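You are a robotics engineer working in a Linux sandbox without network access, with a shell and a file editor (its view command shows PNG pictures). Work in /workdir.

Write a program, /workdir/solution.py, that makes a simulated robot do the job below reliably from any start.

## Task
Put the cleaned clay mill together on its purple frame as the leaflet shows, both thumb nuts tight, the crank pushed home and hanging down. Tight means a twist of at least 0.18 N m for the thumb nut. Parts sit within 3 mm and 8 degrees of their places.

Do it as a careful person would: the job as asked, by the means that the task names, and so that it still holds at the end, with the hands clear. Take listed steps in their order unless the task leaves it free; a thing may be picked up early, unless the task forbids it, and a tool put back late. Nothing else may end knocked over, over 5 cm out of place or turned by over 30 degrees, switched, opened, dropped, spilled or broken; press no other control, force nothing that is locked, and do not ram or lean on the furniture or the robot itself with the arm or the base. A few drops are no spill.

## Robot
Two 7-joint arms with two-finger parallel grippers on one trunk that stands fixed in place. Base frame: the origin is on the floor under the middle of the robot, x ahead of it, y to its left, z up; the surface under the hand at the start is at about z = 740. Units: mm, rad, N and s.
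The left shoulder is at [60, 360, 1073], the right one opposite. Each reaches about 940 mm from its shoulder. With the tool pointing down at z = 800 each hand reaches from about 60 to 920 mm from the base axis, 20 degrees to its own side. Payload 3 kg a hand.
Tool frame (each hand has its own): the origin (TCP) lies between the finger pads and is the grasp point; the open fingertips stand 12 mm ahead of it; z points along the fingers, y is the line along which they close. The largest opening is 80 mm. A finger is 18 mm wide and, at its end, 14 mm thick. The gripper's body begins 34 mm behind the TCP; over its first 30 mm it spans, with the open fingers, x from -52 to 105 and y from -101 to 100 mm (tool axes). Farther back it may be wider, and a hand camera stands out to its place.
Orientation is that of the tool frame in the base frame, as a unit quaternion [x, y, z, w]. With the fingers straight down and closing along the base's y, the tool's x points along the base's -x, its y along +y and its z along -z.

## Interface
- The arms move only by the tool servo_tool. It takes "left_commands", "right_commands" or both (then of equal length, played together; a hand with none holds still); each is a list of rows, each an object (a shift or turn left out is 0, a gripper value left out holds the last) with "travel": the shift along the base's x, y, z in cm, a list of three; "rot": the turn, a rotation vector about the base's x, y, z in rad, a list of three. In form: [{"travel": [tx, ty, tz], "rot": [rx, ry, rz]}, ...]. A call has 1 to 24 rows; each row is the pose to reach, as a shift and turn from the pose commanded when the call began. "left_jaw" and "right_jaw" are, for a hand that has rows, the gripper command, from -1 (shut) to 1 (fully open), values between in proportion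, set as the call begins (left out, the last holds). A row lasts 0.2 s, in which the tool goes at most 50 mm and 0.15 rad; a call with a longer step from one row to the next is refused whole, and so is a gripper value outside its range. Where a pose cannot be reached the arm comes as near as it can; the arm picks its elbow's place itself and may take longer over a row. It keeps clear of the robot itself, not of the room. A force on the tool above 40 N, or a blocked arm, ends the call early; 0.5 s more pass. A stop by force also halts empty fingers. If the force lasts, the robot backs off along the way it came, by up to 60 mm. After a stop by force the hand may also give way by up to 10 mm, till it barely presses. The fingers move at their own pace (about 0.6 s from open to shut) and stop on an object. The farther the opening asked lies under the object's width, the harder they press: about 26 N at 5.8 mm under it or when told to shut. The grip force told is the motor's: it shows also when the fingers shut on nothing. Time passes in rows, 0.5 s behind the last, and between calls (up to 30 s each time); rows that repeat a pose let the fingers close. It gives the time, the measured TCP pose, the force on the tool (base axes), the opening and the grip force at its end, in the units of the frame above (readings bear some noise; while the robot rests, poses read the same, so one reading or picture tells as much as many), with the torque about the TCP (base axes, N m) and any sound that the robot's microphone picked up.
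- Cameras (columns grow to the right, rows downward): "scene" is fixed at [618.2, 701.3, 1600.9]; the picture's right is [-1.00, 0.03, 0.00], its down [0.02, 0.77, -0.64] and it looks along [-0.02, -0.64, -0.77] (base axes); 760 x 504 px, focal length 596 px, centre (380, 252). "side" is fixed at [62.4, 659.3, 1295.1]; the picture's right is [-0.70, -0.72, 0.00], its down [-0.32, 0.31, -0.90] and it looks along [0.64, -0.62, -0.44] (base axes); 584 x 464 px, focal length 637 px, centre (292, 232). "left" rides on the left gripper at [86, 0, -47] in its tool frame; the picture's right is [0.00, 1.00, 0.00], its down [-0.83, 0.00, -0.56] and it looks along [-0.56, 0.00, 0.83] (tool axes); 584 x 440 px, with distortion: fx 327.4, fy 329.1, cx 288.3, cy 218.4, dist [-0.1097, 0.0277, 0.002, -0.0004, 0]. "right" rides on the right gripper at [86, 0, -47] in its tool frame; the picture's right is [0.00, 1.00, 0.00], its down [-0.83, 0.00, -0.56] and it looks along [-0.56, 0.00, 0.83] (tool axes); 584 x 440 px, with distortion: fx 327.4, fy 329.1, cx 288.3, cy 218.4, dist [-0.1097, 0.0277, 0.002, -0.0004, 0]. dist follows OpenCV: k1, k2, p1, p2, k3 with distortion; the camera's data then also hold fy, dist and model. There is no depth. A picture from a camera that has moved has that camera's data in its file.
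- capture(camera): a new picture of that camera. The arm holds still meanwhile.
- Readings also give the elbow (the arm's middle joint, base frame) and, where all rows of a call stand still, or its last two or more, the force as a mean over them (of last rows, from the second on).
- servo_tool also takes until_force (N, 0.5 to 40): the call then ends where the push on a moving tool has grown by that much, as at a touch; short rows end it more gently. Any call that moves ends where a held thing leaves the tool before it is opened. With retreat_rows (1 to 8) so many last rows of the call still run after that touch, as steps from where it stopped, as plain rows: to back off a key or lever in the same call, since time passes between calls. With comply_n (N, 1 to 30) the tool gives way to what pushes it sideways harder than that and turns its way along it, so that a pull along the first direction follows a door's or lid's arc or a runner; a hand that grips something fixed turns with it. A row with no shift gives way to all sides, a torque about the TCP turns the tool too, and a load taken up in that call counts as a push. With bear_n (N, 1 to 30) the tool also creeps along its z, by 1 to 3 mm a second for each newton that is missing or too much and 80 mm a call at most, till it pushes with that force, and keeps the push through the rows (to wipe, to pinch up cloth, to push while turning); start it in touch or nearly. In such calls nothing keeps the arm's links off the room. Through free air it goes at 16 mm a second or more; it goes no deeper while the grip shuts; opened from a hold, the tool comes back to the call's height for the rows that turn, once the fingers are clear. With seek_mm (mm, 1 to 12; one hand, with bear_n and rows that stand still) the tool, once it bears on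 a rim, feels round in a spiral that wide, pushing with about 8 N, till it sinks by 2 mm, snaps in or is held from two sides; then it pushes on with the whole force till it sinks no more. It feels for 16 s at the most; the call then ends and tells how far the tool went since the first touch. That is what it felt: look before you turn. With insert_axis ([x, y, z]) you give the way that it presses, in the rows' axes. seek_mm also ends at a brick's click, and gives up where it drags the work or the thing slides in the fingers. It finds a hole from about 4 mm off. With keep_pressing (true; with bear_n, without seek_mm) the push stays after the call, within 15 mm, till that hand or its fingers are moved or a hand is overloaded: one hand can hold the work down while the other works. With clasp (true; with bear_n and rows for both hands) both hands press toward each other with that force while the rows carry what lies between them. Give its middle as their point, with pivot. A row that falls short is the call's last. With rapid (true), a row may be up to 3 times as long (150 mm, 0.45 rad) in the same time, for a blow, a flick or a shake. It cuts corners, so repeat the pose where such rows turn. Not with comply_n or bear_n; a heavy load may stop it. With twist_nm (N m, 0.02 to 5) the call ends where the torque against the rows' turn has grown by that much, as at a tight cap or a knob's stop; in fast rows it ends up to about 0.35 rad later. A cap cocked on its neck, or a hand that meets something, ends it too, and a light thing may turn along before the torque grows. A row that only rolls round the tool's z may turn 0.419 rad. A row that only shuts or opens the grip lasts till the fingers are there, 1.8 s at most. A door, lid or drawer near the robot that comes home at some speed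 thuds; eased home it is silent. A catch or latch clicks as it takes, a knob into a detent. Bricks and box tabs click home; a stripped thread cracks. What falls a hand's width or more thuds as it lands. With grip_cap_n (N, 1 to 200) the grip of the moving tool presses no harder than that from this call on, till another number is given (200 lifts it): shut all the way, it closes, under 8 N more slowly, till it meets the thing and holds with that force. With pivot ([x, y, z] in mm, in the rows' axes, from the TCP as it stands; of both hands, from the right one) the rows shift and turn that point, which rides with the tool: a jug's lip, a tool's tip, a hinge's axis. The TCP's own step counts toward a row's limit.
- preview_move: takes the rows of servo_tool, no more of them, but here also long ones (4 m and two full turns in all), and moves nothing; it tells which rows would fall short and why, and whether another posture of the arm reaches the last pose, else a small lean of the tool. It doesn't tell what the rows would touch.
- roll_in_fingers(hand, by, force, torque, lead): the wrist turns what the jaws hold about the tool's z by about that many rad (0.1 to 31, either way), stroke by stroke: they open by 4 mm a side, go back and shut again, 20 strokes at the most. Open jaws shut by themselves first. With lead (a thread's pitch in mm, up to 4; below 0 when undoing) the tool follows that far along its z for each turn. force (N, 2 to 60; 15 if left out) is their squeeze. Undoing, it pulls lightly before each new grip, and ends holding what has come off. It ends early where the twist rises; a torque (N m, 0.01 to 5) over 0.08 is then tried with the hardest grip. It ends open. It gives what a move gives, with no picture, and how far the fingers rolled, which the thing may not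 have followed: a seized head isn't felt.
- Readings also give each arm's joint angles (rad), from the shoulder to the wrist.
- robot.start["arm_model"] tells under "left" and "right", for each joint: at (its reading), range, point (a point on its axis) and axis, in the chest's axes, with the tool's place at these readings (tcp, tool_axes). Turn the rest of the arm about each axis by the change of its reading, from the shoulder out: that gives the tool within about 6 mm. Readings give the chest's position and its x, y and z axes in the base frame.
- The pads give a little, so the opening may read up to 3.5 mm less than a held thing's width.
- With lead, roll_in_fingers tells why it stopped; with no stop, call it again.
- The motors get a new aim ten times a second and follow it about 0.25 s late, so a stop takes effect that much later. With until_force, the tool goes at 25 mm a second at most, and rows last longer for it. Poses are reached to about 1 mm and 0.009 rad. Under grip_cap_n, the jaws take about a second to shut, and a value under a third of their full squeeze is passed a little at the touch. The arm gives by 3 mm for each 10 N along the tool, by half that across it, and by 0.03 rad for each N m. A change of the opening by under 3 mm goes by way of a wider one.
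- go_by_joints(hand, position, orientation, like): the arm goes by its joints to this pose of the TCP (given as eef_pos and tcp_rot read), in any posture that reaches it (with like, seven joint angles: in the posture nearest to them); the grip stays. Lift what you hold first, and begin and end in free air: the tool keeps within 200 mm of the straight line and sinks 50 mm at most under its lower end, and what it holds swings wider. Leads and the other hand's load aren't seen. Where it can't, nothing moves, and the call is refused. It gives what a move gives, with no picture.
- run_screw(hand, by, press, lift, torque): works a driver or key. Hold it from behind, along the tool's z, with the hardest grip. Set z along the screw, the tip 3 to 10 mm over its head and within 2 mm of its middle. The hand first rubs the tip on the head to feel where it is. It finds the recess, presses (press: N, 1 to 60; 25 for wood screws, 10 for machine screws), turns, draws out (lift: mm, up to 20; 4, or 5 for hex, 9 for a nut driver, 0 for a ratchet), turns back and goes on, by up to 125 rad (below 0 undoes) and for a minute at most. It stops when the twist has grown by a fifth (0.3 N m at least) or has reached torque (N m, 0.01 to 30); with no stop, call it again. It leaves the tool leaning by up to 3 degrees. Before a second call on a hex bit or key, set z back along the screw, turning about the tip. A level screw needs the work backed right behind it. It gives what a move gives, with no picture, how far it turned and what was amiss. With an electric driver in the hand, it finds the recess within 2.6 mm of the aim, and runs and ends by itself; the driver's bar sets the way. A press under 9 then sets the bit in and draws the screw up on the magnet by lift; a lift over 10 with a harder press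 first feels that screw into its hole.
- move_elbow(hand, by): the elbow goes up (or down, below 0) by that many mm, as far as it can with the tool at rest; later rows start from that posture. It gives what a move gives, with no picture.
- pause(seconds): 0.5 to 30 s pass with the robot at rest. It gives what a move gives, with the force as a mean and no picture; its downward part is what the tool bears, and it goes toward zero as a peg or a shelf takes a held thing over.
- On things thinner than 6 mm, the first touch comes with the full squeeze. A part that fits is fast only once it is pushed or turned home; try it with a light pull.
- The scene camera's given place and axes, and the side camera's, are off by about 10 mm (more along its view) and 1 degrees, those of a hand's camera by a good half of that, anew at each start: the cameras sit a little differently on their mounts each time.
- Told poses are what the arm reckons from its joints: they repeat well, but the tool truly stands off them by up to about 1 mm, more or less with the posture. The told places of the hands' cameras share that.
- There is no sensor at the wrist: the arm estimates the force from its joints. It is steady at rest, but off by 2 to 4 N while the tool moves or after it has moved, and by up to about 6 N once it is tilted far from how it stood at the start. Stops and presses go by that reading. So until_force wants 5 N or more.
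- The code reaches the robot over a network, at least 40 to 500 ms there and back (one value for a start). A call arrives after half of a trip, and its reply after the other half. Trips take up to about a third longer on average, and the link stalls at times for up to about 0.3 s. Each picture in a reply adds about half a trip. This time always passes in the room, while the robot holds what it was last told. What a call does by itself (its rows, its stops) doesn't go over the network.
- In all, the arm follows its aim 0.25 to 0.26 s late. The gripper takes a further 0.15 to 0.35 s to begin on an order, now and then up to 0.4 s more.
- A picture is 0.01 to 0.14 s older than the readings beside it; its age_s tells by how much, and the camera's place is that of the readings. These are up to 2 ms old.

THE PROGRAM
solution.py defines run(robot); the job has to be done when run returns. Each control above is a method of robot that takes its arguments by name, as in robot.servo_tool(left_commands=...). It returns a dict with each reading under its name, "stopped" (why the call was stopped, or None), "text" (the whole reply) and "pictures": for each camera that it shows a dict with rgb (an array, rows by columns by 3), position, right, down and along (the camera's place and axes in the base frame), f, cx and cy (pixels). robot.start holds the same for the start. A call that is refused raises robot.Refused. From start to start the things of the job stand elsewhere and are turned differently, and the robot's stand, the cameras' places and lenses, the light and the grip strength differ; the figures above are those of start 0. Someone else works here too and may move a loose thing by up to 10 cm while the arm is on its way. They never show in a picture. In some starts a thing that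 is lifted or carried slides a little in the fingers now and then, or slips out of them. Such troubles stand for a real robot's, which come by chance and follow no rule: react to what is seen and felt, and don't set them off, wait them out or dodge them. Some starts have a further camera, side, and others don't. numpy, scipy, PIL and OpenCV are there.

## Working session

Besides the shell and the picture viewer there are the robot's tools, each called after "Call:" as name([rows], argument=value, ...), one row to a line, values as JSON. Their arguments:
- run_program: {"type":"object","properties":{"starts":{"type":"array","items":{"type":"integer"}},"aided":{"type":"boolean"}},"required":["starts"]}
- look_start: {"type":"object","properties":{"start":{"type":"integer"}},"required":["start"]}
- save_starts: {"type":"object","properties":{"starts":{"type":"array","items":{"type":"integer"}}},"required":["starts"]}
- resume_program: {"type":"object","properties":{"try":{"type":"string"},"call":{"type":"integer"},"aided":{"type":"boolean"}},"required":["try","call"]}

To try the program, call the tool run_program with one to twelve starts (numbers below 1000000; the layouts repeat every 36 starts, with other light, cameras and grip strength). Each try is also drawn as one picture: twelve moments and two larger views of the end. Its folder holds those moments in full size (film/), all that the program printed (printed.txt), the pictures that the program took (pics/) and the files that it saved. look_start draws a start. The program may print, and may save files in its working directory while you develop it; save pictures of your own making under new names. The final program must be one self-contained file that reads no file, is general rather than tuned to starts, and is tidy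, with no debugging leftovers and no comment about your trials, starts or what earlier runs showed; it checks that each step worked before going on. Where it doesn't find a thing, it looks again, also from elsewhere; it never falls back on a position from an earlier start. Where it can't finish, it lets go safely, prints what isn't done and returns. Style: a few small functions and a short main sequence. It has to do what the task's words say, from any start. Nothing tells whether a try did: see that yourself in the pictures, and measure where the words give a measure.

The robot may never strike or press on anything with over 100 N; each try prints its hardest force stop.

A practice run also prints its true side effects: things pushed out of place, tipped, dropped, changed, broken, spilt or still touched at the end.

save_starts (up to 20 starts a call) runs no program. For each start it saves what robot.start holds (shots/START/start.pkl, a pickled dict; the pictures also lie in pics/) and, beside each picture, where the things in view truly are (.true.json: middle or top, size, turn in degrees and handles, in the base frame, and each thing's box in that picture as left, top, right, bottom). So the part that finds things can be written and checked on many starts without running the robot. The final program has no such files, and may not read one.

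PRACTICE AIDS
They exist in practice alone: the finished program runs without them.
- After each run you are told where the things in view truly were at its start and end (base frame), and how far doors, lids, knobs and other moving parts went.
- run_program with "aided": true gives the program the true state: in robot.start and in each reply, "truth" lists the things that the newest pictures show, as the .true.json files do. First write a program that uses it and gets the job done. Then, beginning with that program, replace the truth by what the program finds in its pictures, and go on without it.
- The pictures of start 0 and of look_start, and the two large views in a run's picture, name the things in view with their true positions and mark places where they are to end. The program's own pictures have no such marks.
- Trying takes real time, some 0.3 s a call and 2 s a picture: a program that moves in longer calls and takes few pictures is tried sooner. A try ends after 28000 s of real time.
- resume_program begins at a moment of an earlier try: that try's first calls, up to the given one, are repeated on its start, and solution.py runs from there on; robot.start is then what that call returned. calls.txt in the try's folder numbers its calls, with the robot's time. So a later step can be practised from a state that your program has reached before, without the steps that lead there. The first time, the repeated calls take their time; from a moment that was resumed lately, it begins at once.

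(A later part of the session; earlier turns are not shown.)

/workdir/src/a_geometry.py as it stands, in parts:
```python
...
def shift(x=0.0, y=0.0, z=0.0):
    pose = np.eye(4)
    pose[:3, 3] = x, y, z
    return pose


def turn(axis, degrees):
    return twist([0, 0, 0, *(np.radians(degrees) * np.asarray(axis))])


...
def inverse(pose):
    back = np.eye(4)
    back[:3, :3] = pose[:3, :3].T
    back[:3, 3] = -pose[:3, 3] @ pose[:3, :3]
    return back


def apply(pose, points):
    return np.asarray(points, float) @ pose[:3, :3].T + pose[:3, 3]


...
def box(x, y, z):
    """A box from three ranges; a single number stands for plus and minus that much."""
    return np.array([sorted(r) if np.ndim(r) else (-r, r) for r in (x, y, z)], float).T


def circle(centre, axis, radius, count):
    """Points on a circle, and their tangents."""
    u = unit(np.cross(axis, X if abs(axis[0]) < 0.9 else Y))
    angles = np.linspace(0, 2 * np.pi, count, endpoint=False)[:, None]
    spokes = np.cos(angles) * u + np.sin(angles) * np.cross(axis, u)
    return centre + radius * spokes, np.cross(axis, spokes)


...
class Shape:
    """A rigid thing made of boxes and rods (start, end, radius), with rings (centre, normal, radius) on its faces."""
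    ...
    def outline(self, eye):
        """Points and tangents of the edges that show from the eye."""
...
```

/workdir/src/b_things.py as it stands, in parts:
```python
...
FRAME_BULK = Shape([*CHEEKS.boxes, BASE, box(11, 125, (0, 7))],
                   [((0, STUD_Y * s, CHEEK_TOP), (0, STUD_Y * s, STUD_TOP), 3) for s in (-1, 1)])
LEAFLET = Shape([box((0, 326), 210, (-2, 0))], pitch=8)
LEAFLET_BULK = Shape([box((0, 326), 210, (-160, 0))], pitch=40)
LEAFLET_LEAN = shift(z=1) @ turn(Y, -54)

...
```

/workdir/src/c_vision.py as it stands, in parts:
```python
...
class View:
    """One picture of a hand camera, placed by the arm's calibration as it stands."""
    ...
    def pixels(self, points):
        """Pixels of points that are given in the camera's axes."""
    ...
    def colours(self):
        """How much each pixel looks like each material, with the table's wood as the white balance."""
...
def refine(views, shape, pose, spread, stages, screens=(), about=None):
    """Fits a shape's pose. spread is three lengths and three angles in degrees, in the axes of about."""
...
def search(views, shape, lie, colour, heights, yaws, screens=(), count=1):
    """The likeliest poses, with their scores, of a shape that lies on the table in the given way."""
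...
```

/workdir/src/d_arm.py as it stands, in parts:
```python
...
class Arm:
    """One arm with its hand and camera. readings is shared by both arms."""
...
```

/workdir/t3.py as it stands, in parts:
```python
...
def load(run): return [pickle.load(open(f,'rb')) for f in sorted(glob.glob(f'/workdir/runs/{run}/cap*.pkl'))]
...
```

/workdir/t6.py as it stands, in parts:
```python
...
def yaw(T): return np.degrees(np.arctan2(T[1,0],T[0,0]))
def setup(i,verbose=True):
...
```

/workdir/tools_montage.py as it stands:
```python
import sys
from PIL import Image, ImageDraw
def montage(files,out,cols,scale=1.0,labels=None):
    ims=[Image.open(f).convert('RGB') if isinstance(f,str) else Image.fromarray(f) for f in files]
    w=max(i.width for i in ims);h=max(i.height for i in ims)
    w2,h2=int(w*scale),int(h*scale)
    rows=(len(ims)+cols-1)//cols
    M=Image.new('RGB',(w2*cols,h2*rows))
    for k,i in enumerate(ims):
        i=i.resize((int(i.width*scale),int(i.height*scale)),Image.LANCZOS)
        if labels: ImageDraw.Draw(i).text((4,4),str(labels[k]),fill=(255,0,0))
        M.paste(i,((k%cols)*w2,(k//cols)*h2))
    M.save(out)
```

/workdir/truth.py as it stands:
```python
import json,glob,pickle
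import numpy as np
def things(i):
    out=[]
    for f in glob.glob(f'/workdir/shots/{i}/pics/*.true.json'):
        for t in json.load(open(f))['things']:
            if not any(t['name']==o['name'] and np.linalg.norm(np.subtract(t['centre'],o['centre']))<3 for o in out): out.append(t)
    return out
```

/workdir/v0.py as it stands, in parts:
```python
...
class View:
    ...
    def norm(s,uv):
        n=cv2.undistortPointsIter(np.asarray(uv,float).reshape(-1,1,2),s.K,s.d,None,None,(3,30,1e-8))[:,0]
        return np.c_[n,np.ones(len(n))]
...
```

View /workdir/tmp/a.png

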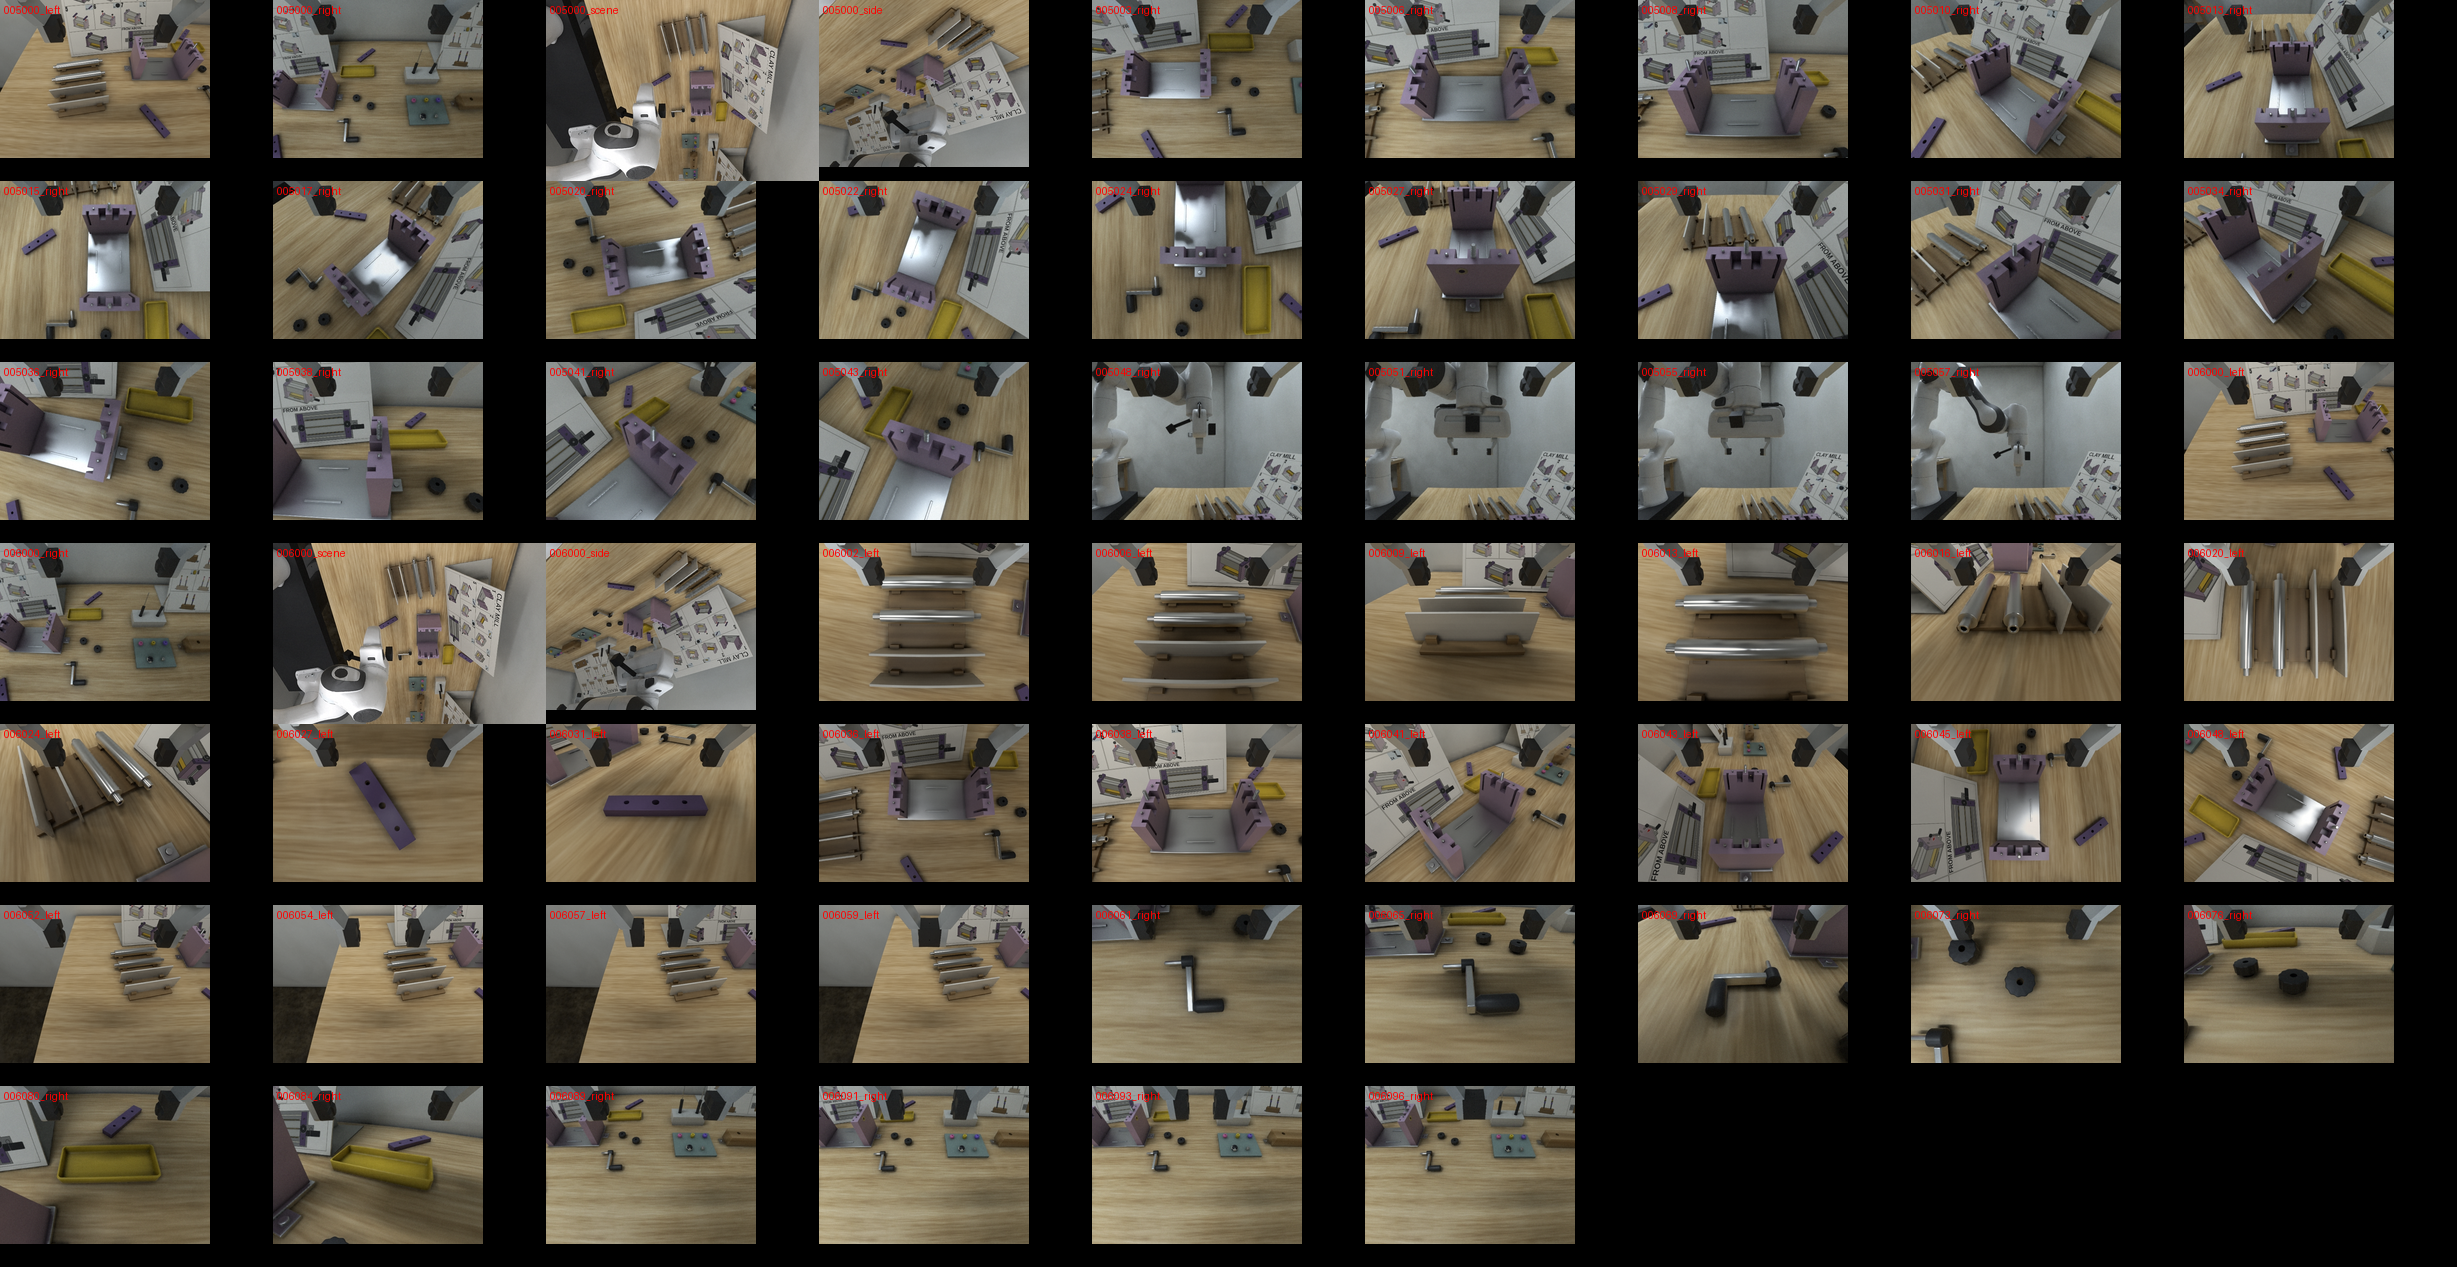

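```bash
cd /workdir && python - <<'E'
import glob,pickle,numpy as np
from tools_montage import montage
from PIL import Image
ims=[]
for f in ('005_start0/pics/008_right','005_start0/pics/027_right','006_start0/pics/006_left','006_start0/pics/020_left','006_start0/pics/065_right','006_start0/pics/084_right'):
    ims.append(np.array(Image.open(f'runs/{f}.png').convert('RGB'))[::-1,::-1])
montage(ims,'tmp/a.png',3,1)
E
ls start0 start0/pics pics | head -40
```

```text
pics:

start0:
pics

start0/pics:
000_left.json
000_left.png
000_right.json
000_right.png
000_scene.json
000_scene.png
000_side.json
000_side.png
```

View /workdir/tmp/a.png

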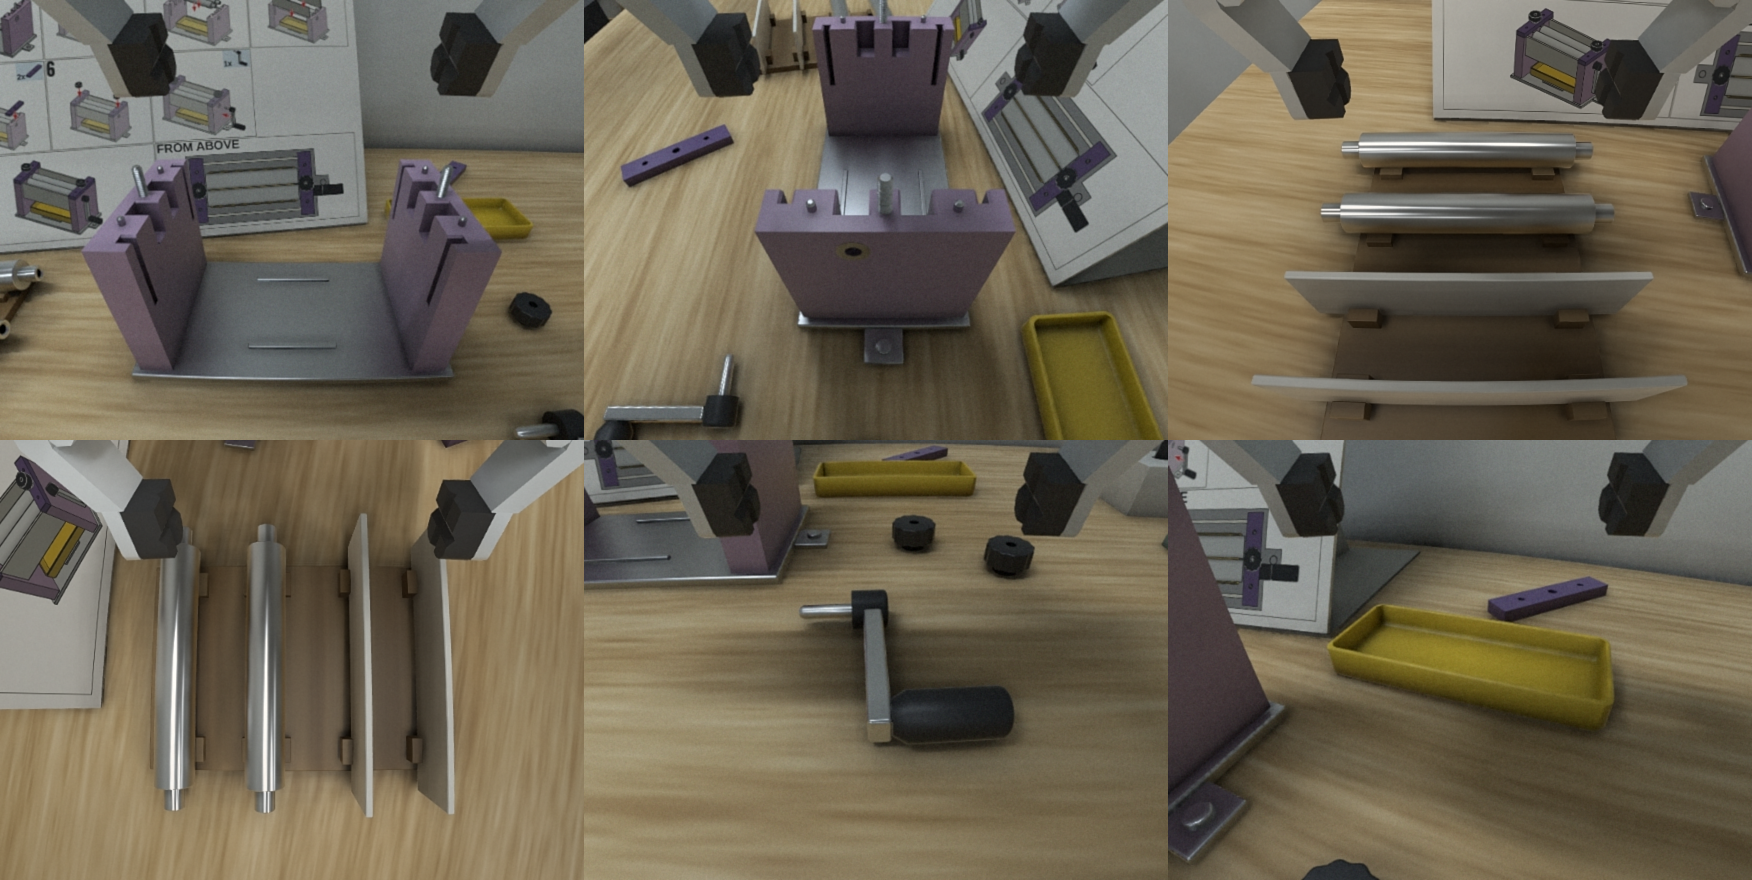

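```bash
cd /workdir && cat > t7.py <<'E'
exec(open('/workdir/t6.py').read().split("if __name__")[0])
import os
def cached(i):
    d=pickle.load(open(f'/workdir/shots/{i}/start.pkl','rb')); log=pickle.load(open(f'/workdir/runs/007_start{i}/log.pkl','rb'))
    fn=f'/workdir/tmp/calib{i}.pkl'
    if not os.path.exists(fn):
        arms,views=setup(i,False); pickle.dump({n:(a.bias,a.mount,a.frame,a.wood) for n,a in arms.items()},open(fn,'wb'))
    c=pickle.load(open(fn,'rb'))
    arms={n:Arm(None,n,d) for n in('left','right')}
    for n,a in arms.items(): a.bias,a.mount,a.frame,a.wood=c[n]
    views=[View(a,d['pictures'][a.name]) for a in arms.values()]
    for n,p,r in log:
        d.update(r); views.append(View(arms[n],p))
    return arms,views
def draw(view,items,scale=1):
    im=cv2.resize(view.rgb[...,:3].copy(),None,fx=scale,fy=scale,interpolation=cv2.INTER_CUBIC)
    for it in items:
        shape,pose=it[:2]; col=it[2] if len(it)>2 else (255,0,0)
        c=inverse(view.pose)@pose
        p,t=shape.outline(inverse(c)[:3,3]); p=apply(c,p); p=p[p[:,2]>5]
        for u,v in (view.pixels(p)+.5)*scale-.5:
            if 0<=u<im.shape[1]-1 and 0<=v<im.shape[0]-1: cv2.circle(im,(int(round(u)),int(round(v))),1 if scale>1 else 1,col,-1)
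    return im[::-1,::-1]
if __name__=='__main__':
    STAND=Shape([box((0,150),210,(0,2))],pitch=50)
    ims=[]
    for i in S:
        arms,views=cached(i); T=things(i)
        L=[t for t in T if 'leaflet' in t['name'] and abs(t['centre'][1])<400]
        frame=arms['right'].frame
        t0=time.time()
        sc=[(FRAME_BULK,frame)]
        (p,s),=search(views[:6],STAND,np.eye(4),'not wood',(0,),range(-20,21,4),sc)
        t1=time.time()
        q,sup=refine(views[:6],LEAFLET,p@LEAFLET_LEAN,(30,30,1,.01,3,6),[(20,'not wood'),(10,None),(5,None),(3,None),(2,None)],sc,about=p)
        print(i,p[:2,3],yaw(p).round(),round(s,2),q[:3,3],round(yaw(q),1),round(np.degrees(np.arcsin(q[2,0])),1),round(sup,2),[(t['centre'],t['yaw']) for t in L],round(t1-t0,1),round(time.time()-t1,1))
        ims.append(draw(views[3],[(LEAFLET,q)]))
    montage(ims,'tmp/a.png',4,.7)
E
python t7.py
```

```text
0 [798. 140.] 8.0 0.61 [793.03 129.58 743.36] 8.4 59.9 0.99 [] 0.7 0.1
2 [874.  68.] 0.0 0.57 [869.64  63.18 743.18] 1.5 61.1 0.99 [] 0.8 0.1
3 [814. 202.] 0.0 0.51 [808.9  196.75 742.19] -1.2 59.3 0.86 [] 0.6 0.1
7 [904. 146.] 0.0 0.54 [900.15 136.17 742.14] -1.0 64.0 0.91 [] 0.8 0.1
9 [886. 150.] 0.0 0.54 [882.7  143.95 742.49] 1.3 60.1 0.76 [] 0.8 0.1
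16 [828.  14.] 0.0 0.57 [822.56  11.53 742.77] -0.9 62.8 0.86 [] 0.7 0.1
19 [852. 122.] 0.0 0.54 [848.91 116.72 741.59] -0.5 59.9 0.81 [] 0.7 0.1
21 [850.  44.] 0.0 0.55 [843.98  40.25 743.26] 0.1 60.9 0.98 [] 0.7 0.1
24 [812.  34.] 8.0 0.57 [807.48  26.74 744.06] 9.4 60.3 1.0 [([902.0, 43.0, 873.0], -81.0)] 0.7 0.1
25 [844. 146.] 0.0 0.55 [839.28 135.3  743.4 ] 1.9 60.3 0.99 [([935.0, 139.0, 873.0], -88.0)] 0.7 0.1
33 [852. 118.] 0.0 0.56 [849.87 115.61 741.1 ] -1.3 60.1 0.72 [] 0.7 0.1
34 [822. 102.] 0.0 0.55 [816.82  92.7  743.87] 1.7 59.9 0.99 [([913.0, 97.0, 873.0], -88.0)] 0.7 0.1
```

View /workdir/tmp/a.png

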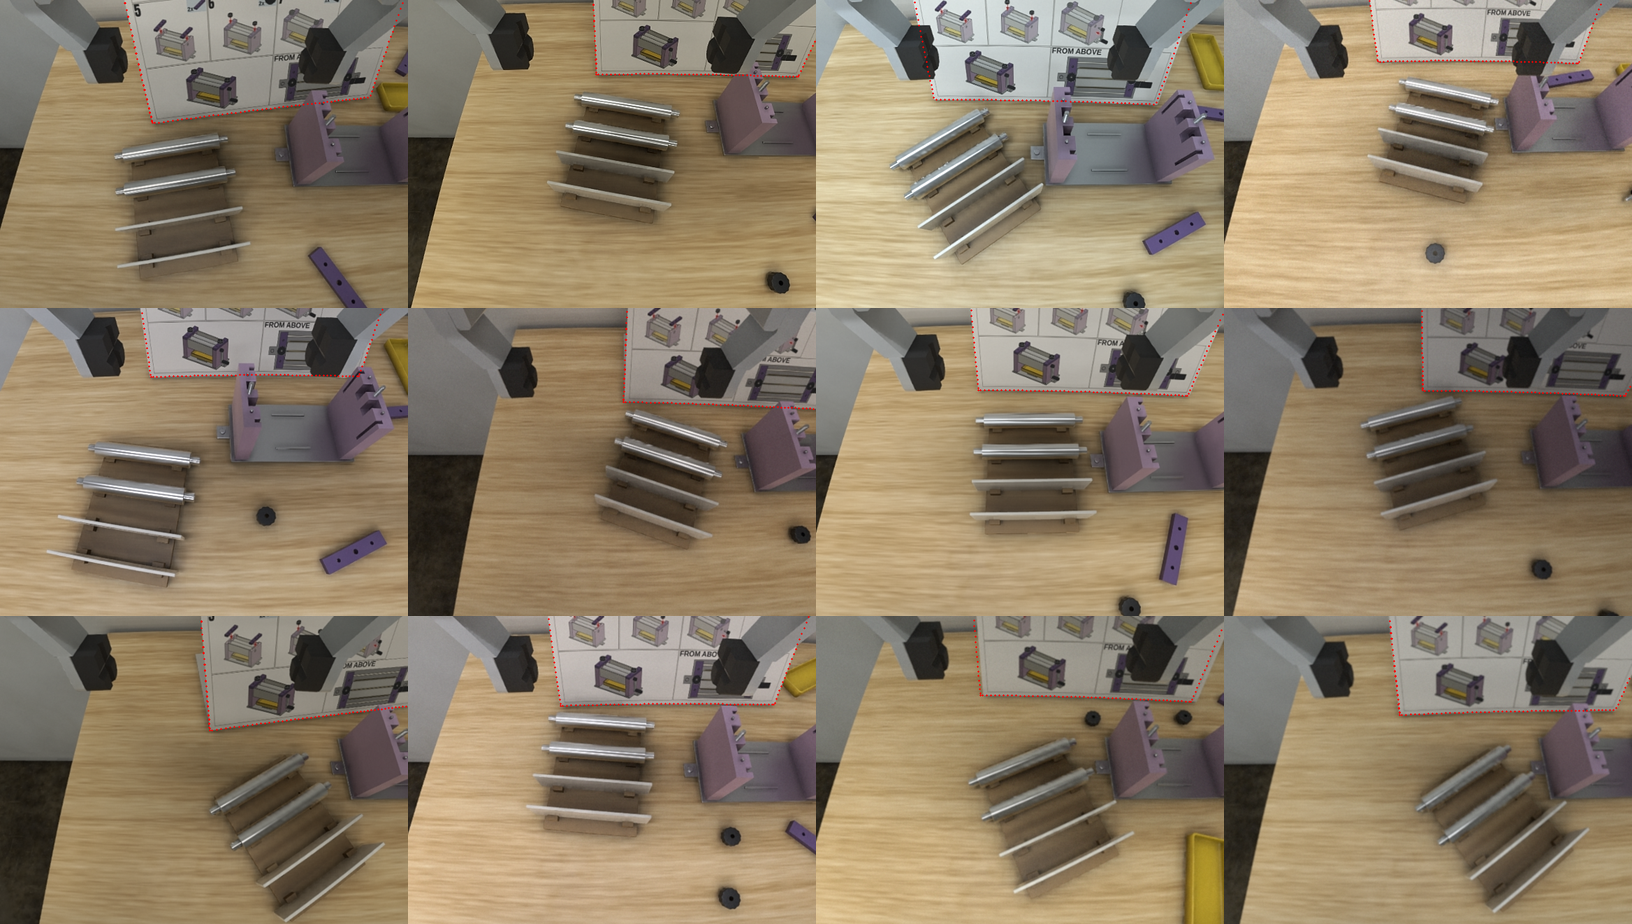

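```bash
cd /workdir && python - <<'E'
import re
s=open('src/b_things.py').read()
s=s.replace('''LEAFLET = Shape([box((0, 326), 210, (-2, 0))], pitch=8)
LEAFLET_BULK = Shape([box((0, 326), 210, (-160, 0))], pitch=40)
LEAFLET_LEAN = shift(z=1) @ turn(Y, -54)''','''LEAFLET = Shape([box((0, 300), 210, (-2, 0))], pitch=8)
LEAFLET_LEAN = shift(z=3.5) @ turn(Y, -60)
LEAFLET_BULK = Shape([box((0, 300), 210, (-40, 0)), box((60, 150), 210, (-160, 0))], pitch=40)''')
open('src/b_things.py','w').write(s)
E
cat > t8.py <<'E'
exec(open('/workdir/t7.py').read().split("\nif __name__")[0])
for i in S:
    arms,views=cached(i); T=things(i)
    frame=arms['right'].frame
    sc=[(FRAME_BULK,frame)]
    (p,s),=search(views[:6],LEAFLET,LEAFLET_LEAN,'not wood',(0,),range(-20,21,4),sc)
    q,sup=refine(views[:6],LEAFLET,p,(30,30,1,.01,1,6),[(20,'not wood'),(10,None),(5,None),(3,None),(2,None)],sc)
    sc.append((LEAFLET,q))
    print('---',i)
    for k in KINDS.values():
        t0=time.time()
        F=search(views,k.shape,k.lies[0],k.colour,k.heights,k.yaws,sc,k.count+2)
        out=''
        for p,s in F:
            c=apply(p,(0,-14,-30) if k.name=='crank' else (0,0,0))
            e=min([np.linalg.norm(c[:2]-t['centre'][:2]) for t in T if t['name']==NAME[k.name]])
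            out+=' | %.2f e%.0f'%(s,e)+(' @%d,%d'%tuple(c[:2]) if e>8 else '')
        print(k.name,out,'%.1fs'%(time.time()-t0))
E
python t8.py
```

```text
--- 0
tray  | 0.98 e1 | 0.27 e62 @872,-214 | 0.27 e90 @828,-264 1.9s
roller  | 0.84 e0 | 0.79 e1 | 0.59 e54 @598,282 | 0.53 e101 @552,276 1.8s
scraper  | 0.90 e341 @792,556 | 0.77 e294 @692,556 | 0.70 e1 | 0.68 e4 3.3s
cover  | 0.96 e1 | 0.94 e1 | 0.30 e67 @878,-162 | 0.27 e68 @566,92 1.4s
crank  | 0.83 e2 | 0.62 e392 @957,-47 | 0.58 e802 @1061,479 2.2s
nut  | 0.81 e1 | 0.80 e1 | 0.67 e125 @554,-184 | 0.58 e280 @944,-50 0.9s
--- 2
tray  | 0.86 e2 | 0.28 e59 @916,-390 | 0.25 e59 @990,-356 1.8s
roller  | 0.83 e0 | 0.81 e0 | 0.65 e53 @674,242 | 0.53 e100 @628,250 2.0s
scraper  | 0.83 e4 | 0.69 e2 | 0.50 e509 @1014,-134 | 0.50 e399 @912,556 3.1s
cover  | 0.97 e0 | 0.96 e0 | 0.27 e68 @700,-328 | 0.27 e68 @650,-188 1.3s
crank  | 0.82 e1 | 0.53 e456 @1013,-131 | 0.51 e818 @770,537 1.9s
nut  | 0.78 e2 | 0.76 e2 | 0.68 e232 @1038,-132 | 0.65 e271 @560,-288 0.9s
--- 3
tray  | 0.93 e4 | 0.30 e93 @1006,-170 | 0.28 e84 @830,-154 1.9s
roller  | 0.87 e2 | 0.83 e1 | 0.59 e987 @892,-622 | 0.48 e49 @636,312 2.1s
scraper  | 0.50 e56 @676,336 | 0.49 e936 @892,-604 | 0.46 e549 @1022,-74 | 0.45 e621 @1020,-174 3.1s
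cover  | 0.96 e1 | 0.95 e1 | 0.28 e67 @550,72 | 0.28 e67 @790,-70 1.3s
crank  | 0.78 e2 | 0.54 e542 @675,409 | 0.53 e363 @942,-8 2.1s
nut  | 0.77 e0 | 0.74 e1 | 0.68 e150 @570,-142 | 0.58 e324 @630,-322 0.7s
--- 7
tray  | 0.98 e2 | 0.27 e59 @858,-140 | 0.27 e61 @780,-232 1.9s
roller  | 0.83 e0 | 0.79 e1 | 0.66 e343 @1016,-64 | 0.58 e632 @1078,-362 1.9s
scraper  | 0.67 e440 @1014,-66 | 0.60 e1 | 0.59 e333 @808,556 | 0.55 e1 3.4s
cover  | 0.97 e1 | 0.94 e1 | 0.26 e68 @844,30 | 0.26 e67 @888,-238 1.2s
crank  | 0.78 e1 | 0.55 e443 @1036,-60 | 0.54 e417 @1010,-62 2.0s
nut  | 0.73 e1 | 0.67 e132 @576,-144 | 0.67 e1 | 0.58 e548 @1004,-62 0.7s
--- 9
tray  | 0.90 e3 | 0.26 e61 @876,-234 | 0.25 e93 @1008,-192 1.8s
roller  | 0.81 e2 | 0.81 e2 | 0.56 e619 @1076,-152 | 0.53 e720 @1078,-272 2.0s
scraper  | 0.79 e3 | 0.66 e54 @644,348 | 0.65 e3 | 0.57 e112 @700,334 3.3s
cover  | 0.97 e1 | 0.96 e1 | 0.28 e68 @582,-34 | 0.27 e69 @802,-162 1.3s
crank  | 0.78 e1 | 0.61 e423 @1018,-52 | 0.55 e570 @1063,-476 2.1s
nut  | 0.78 e4 | 0.77 e1 | 0.69 e243 @570,-142 | 0.59 e166 @680,-322 0.9s
--- 16
tray  | 0.90 e3 | 0.31 e88 @866,-268 | 0.30 e90 @1026,-344 1.6s
roller  | 0.86 e1 | 0.82 e1 | 0.55 e101 @608,188 | 0.54 e54 @654,176 1.7s
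scraper  | 0.75 e1 | 0.75 e1 | 0.63 e435 @1024,394 | 0.56 e390 @1020,294 3.2s
cover  | 0.96 e0 | 0.95 e0 | 0.29 e68 @744,-252 | 0.28 e68 @332,-292 1.4s
crank  | 0.81 e1 | 0.49 e687 @1044,254 | 0.48 e808 @725,513 2.0s
nut  | 0.77 e2 | 0.72 e1 | 0.67 e81 @598,-312 | 0.57 e489 @1046,-194 0.9s
--- 19
tray  | 0.90 e0 | 0.26 e58 @572,-170 | 0.25 e63 @564,-80 2.1s
roller  | 0.86 e1 | 0.83 e1 | 0.60 e365 @958,-84 | 0.54 e54 @660,232 2.7s
scraper  | 0.64 e1 | 0.63 e1 | 0.61 e55 @710,220 | 0.53 e438 @952,-94 4.3s
cover  | 0.95 e1 | 0.94 e1 | 0.29 e67 @728,-208 | 0.27 e67 @622,-16 1.5s
crank  | 0.75 e1 | 0.56 e464 @974,-84 | 0.54 e438 @948,-88 2.1s
nut  | 0.77 e1 | 0.71 e1 | 0.63 e360 @508,-262 | 0.59 e198 @942,-86 0.9s
--- 21
tray  | 0.93 e3 | 0.30 e87 @862,-282 | 0.29 e91 @958,-432 2.1s
roller  | 0.87 e1 | 0.84 e1 | 0.63 e52 @674,240 | 0.55 e492 @1008,-168 2.3s
scraper  | 0.80 e1 | 0.70 e505 @978,-166 | 0.66 e54 @722,244 | 0.60 e391 @1020,406 3.5s
cover  | 0.98 e0 | 0.96 e1 | 0.28 e68 @718,-268 | 0.27 e67 @442,-354 1.7s
crank  | 0.82 e1 | 0.58 e632 @745,317 | 0.52 e842 @754,537 2.1s
nut  | 0.77 e1 | 0.75 e1 | 0.66 e256 @472,-274 | 0.55 e531 @1004,-160 0.9s
--- 24
tray  | 0.90 e3 | 0.27 e61 @874,-272 | 0.26 e61 @950,-228 1.9s
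roller  | 0.79 e1 | 0.76 e2 | 0.56 e398 @1026,336 | 0.48 e409 @794,546 2.1s
scraper  | 0.74 e54 @618,126 | 0.66 e110 @666,156 | 0.50 e507 @790,556 | 0.48 e585 @1020,474 3.3s
cover  | 0.98 e1 | 0.97 e0 | 0.27 e68 @562,-204 | 0.27 e68 @666,-292 1.9s
crank  | 0.82 e0 | 0.56 e568 @623,188 | 0.51 e806 @1041,305 3.4s
nut  | 0.75 e0 | 0.73 e1 | 0.64 e235 @594,-406 | 0.54 e339 @630,-522 1.0s
--- 25
tray  | 0.96 e3 | 0.28 e85 @886,-106 | 0.27 e67 @912,-246 2.1s
roller  | 0.85 e1 | 0.80 e1 | 0.57 e397 @1008,-60 | 0.55 e53 @674,278 3.2s
scraper  | 0.65 e1 | 0.64 e55 @722,260 | 0.61 e456 @972,-66 | 0.51 e6 3.9s
cover  | 0.98 e1 | 0.95 e0 | 0.28 e67 @780,-220 | 0.27 e69 @652,-172 2.0s
crank  | 0.78 e1 | 0.56 e412 @974,-58 | 0.54 e647 @770,335 2.9s
nut  | 0.74 e1 | 0.73 e1 | 0.63 e394 @616,-324 | 0.62 e490 @626,-420 0.9s
--- 33
tray  | 0.91 e1 | 0.26 e62 @570,16 | 0.26 e88 @602,-38 2.3s
roller  | 0.80 e2 | 0.78 e1 | 0.62 e417 @954,-88 | 0.49 e671 @770,-438 2.2s
scraper  | 0.74 e430 @840,556 | 0.64 e461 @956,-94 | 0.64 e56 @652,220 | 0.60 e110 @704,236 3.8s
cover  | 0.96 e1 | 0.94 e1 | 0.27 e67 @694,-230 | 0.26 e68 @870,-142 1.8s
crank  | 0.79 e1 | 0.55 e504 @664,283 | 0.54 e394 @962,-86 2.1s
nut  | 0.76 e2 | 0.74 e1 | 0.65 e294 @556,-212 | 0.61 e147 @946,-86 1.1s
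--- 34
tray  | 0.94 e4 | 0.31 e85 @854,-202 | 0.30 e92 @1010,-286 2.2s
roller  | 0.81 e1 | 0.79 e1 | 0.60 e377 @902,-112 | 0.49 e364 @784,542 3.5s
scraper  | 0.73 e524 @1022,420 | 0.70 e54 @630,160 | 0.63 e110 @676,192 | 0.51 e386 @884,-116 5.0s
cover  | 0.96 e1 | 0.92 e1 | 0.27 e67 @730,-210 | 0.26 e69 @426,-144 1.4s
crank  | 0.79 e2 | 0.64 e393 @958,-102 | 0.56 e561 @633,221 2.2s
nut  | 0.79 e2 | 0.74 e1 | 0.64 e206 @620,-364 | 0.63 e217 @988,-94 0.9s
```

```bash
cd /workdir && cat > tmp/x.py <<'E'
exec(open('/workdir/t7.py').read().split("\nif __name__")[0])
ims=[]
for i in (3,24,33,34):
    arms,views=cached(i)
    for v in (views[2],):
        logs = np.log(cv2.GaussianBlur(v.rgb.astype(np.float32), (0, 0), 0.9) + 8)
        v.colours
        tints = np.dstack([logs[..., 0] - logs[..., 1], logs[..., 2] - logs[..., 1], logs.mean(2)])-v.wood
        d=tints[...,1]-tints[...,0]
        L=tints[...,2].astype(np.float32)
        top=L-cv2.morphologyEx(L,cv2.MORPH_OPEN,np.ones((9,9)))
        g=lambda m: np.dstack([np.uint8(np.clip(m,0,1)*255)]*3)[::-1,::-1]
        ims+=[v.rgb[::-1,::-1],g(v.colours['grey']),g(d/0.3+0.3),g(top/0.3)]
montage(ims,'tmp/a.png',4,.75)
E
python tmp/x.py 2>&1 | tail -3 || true; PYTHONPATH=/workdir python tmp/x.py
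```

```text
Traceback (most recent call last):
  File "/workdir/tmp/x.py", line 1, in <module>
    exec(open('/workdir/t7.py').read().split("\nif __name__")[0])
    ~~~~^^^^^^^^^^^^^^^^^^^^^^^^^^^^^^^^^^^^^^^^^^^^^^^^^^^^^^^^^
  File "<string>", line 1, in <module>
  File "<string>", line 2, in <module>
  File "<string>", line 5, in <module>
ModuleNotFoundError: No module named 'cv2'
```

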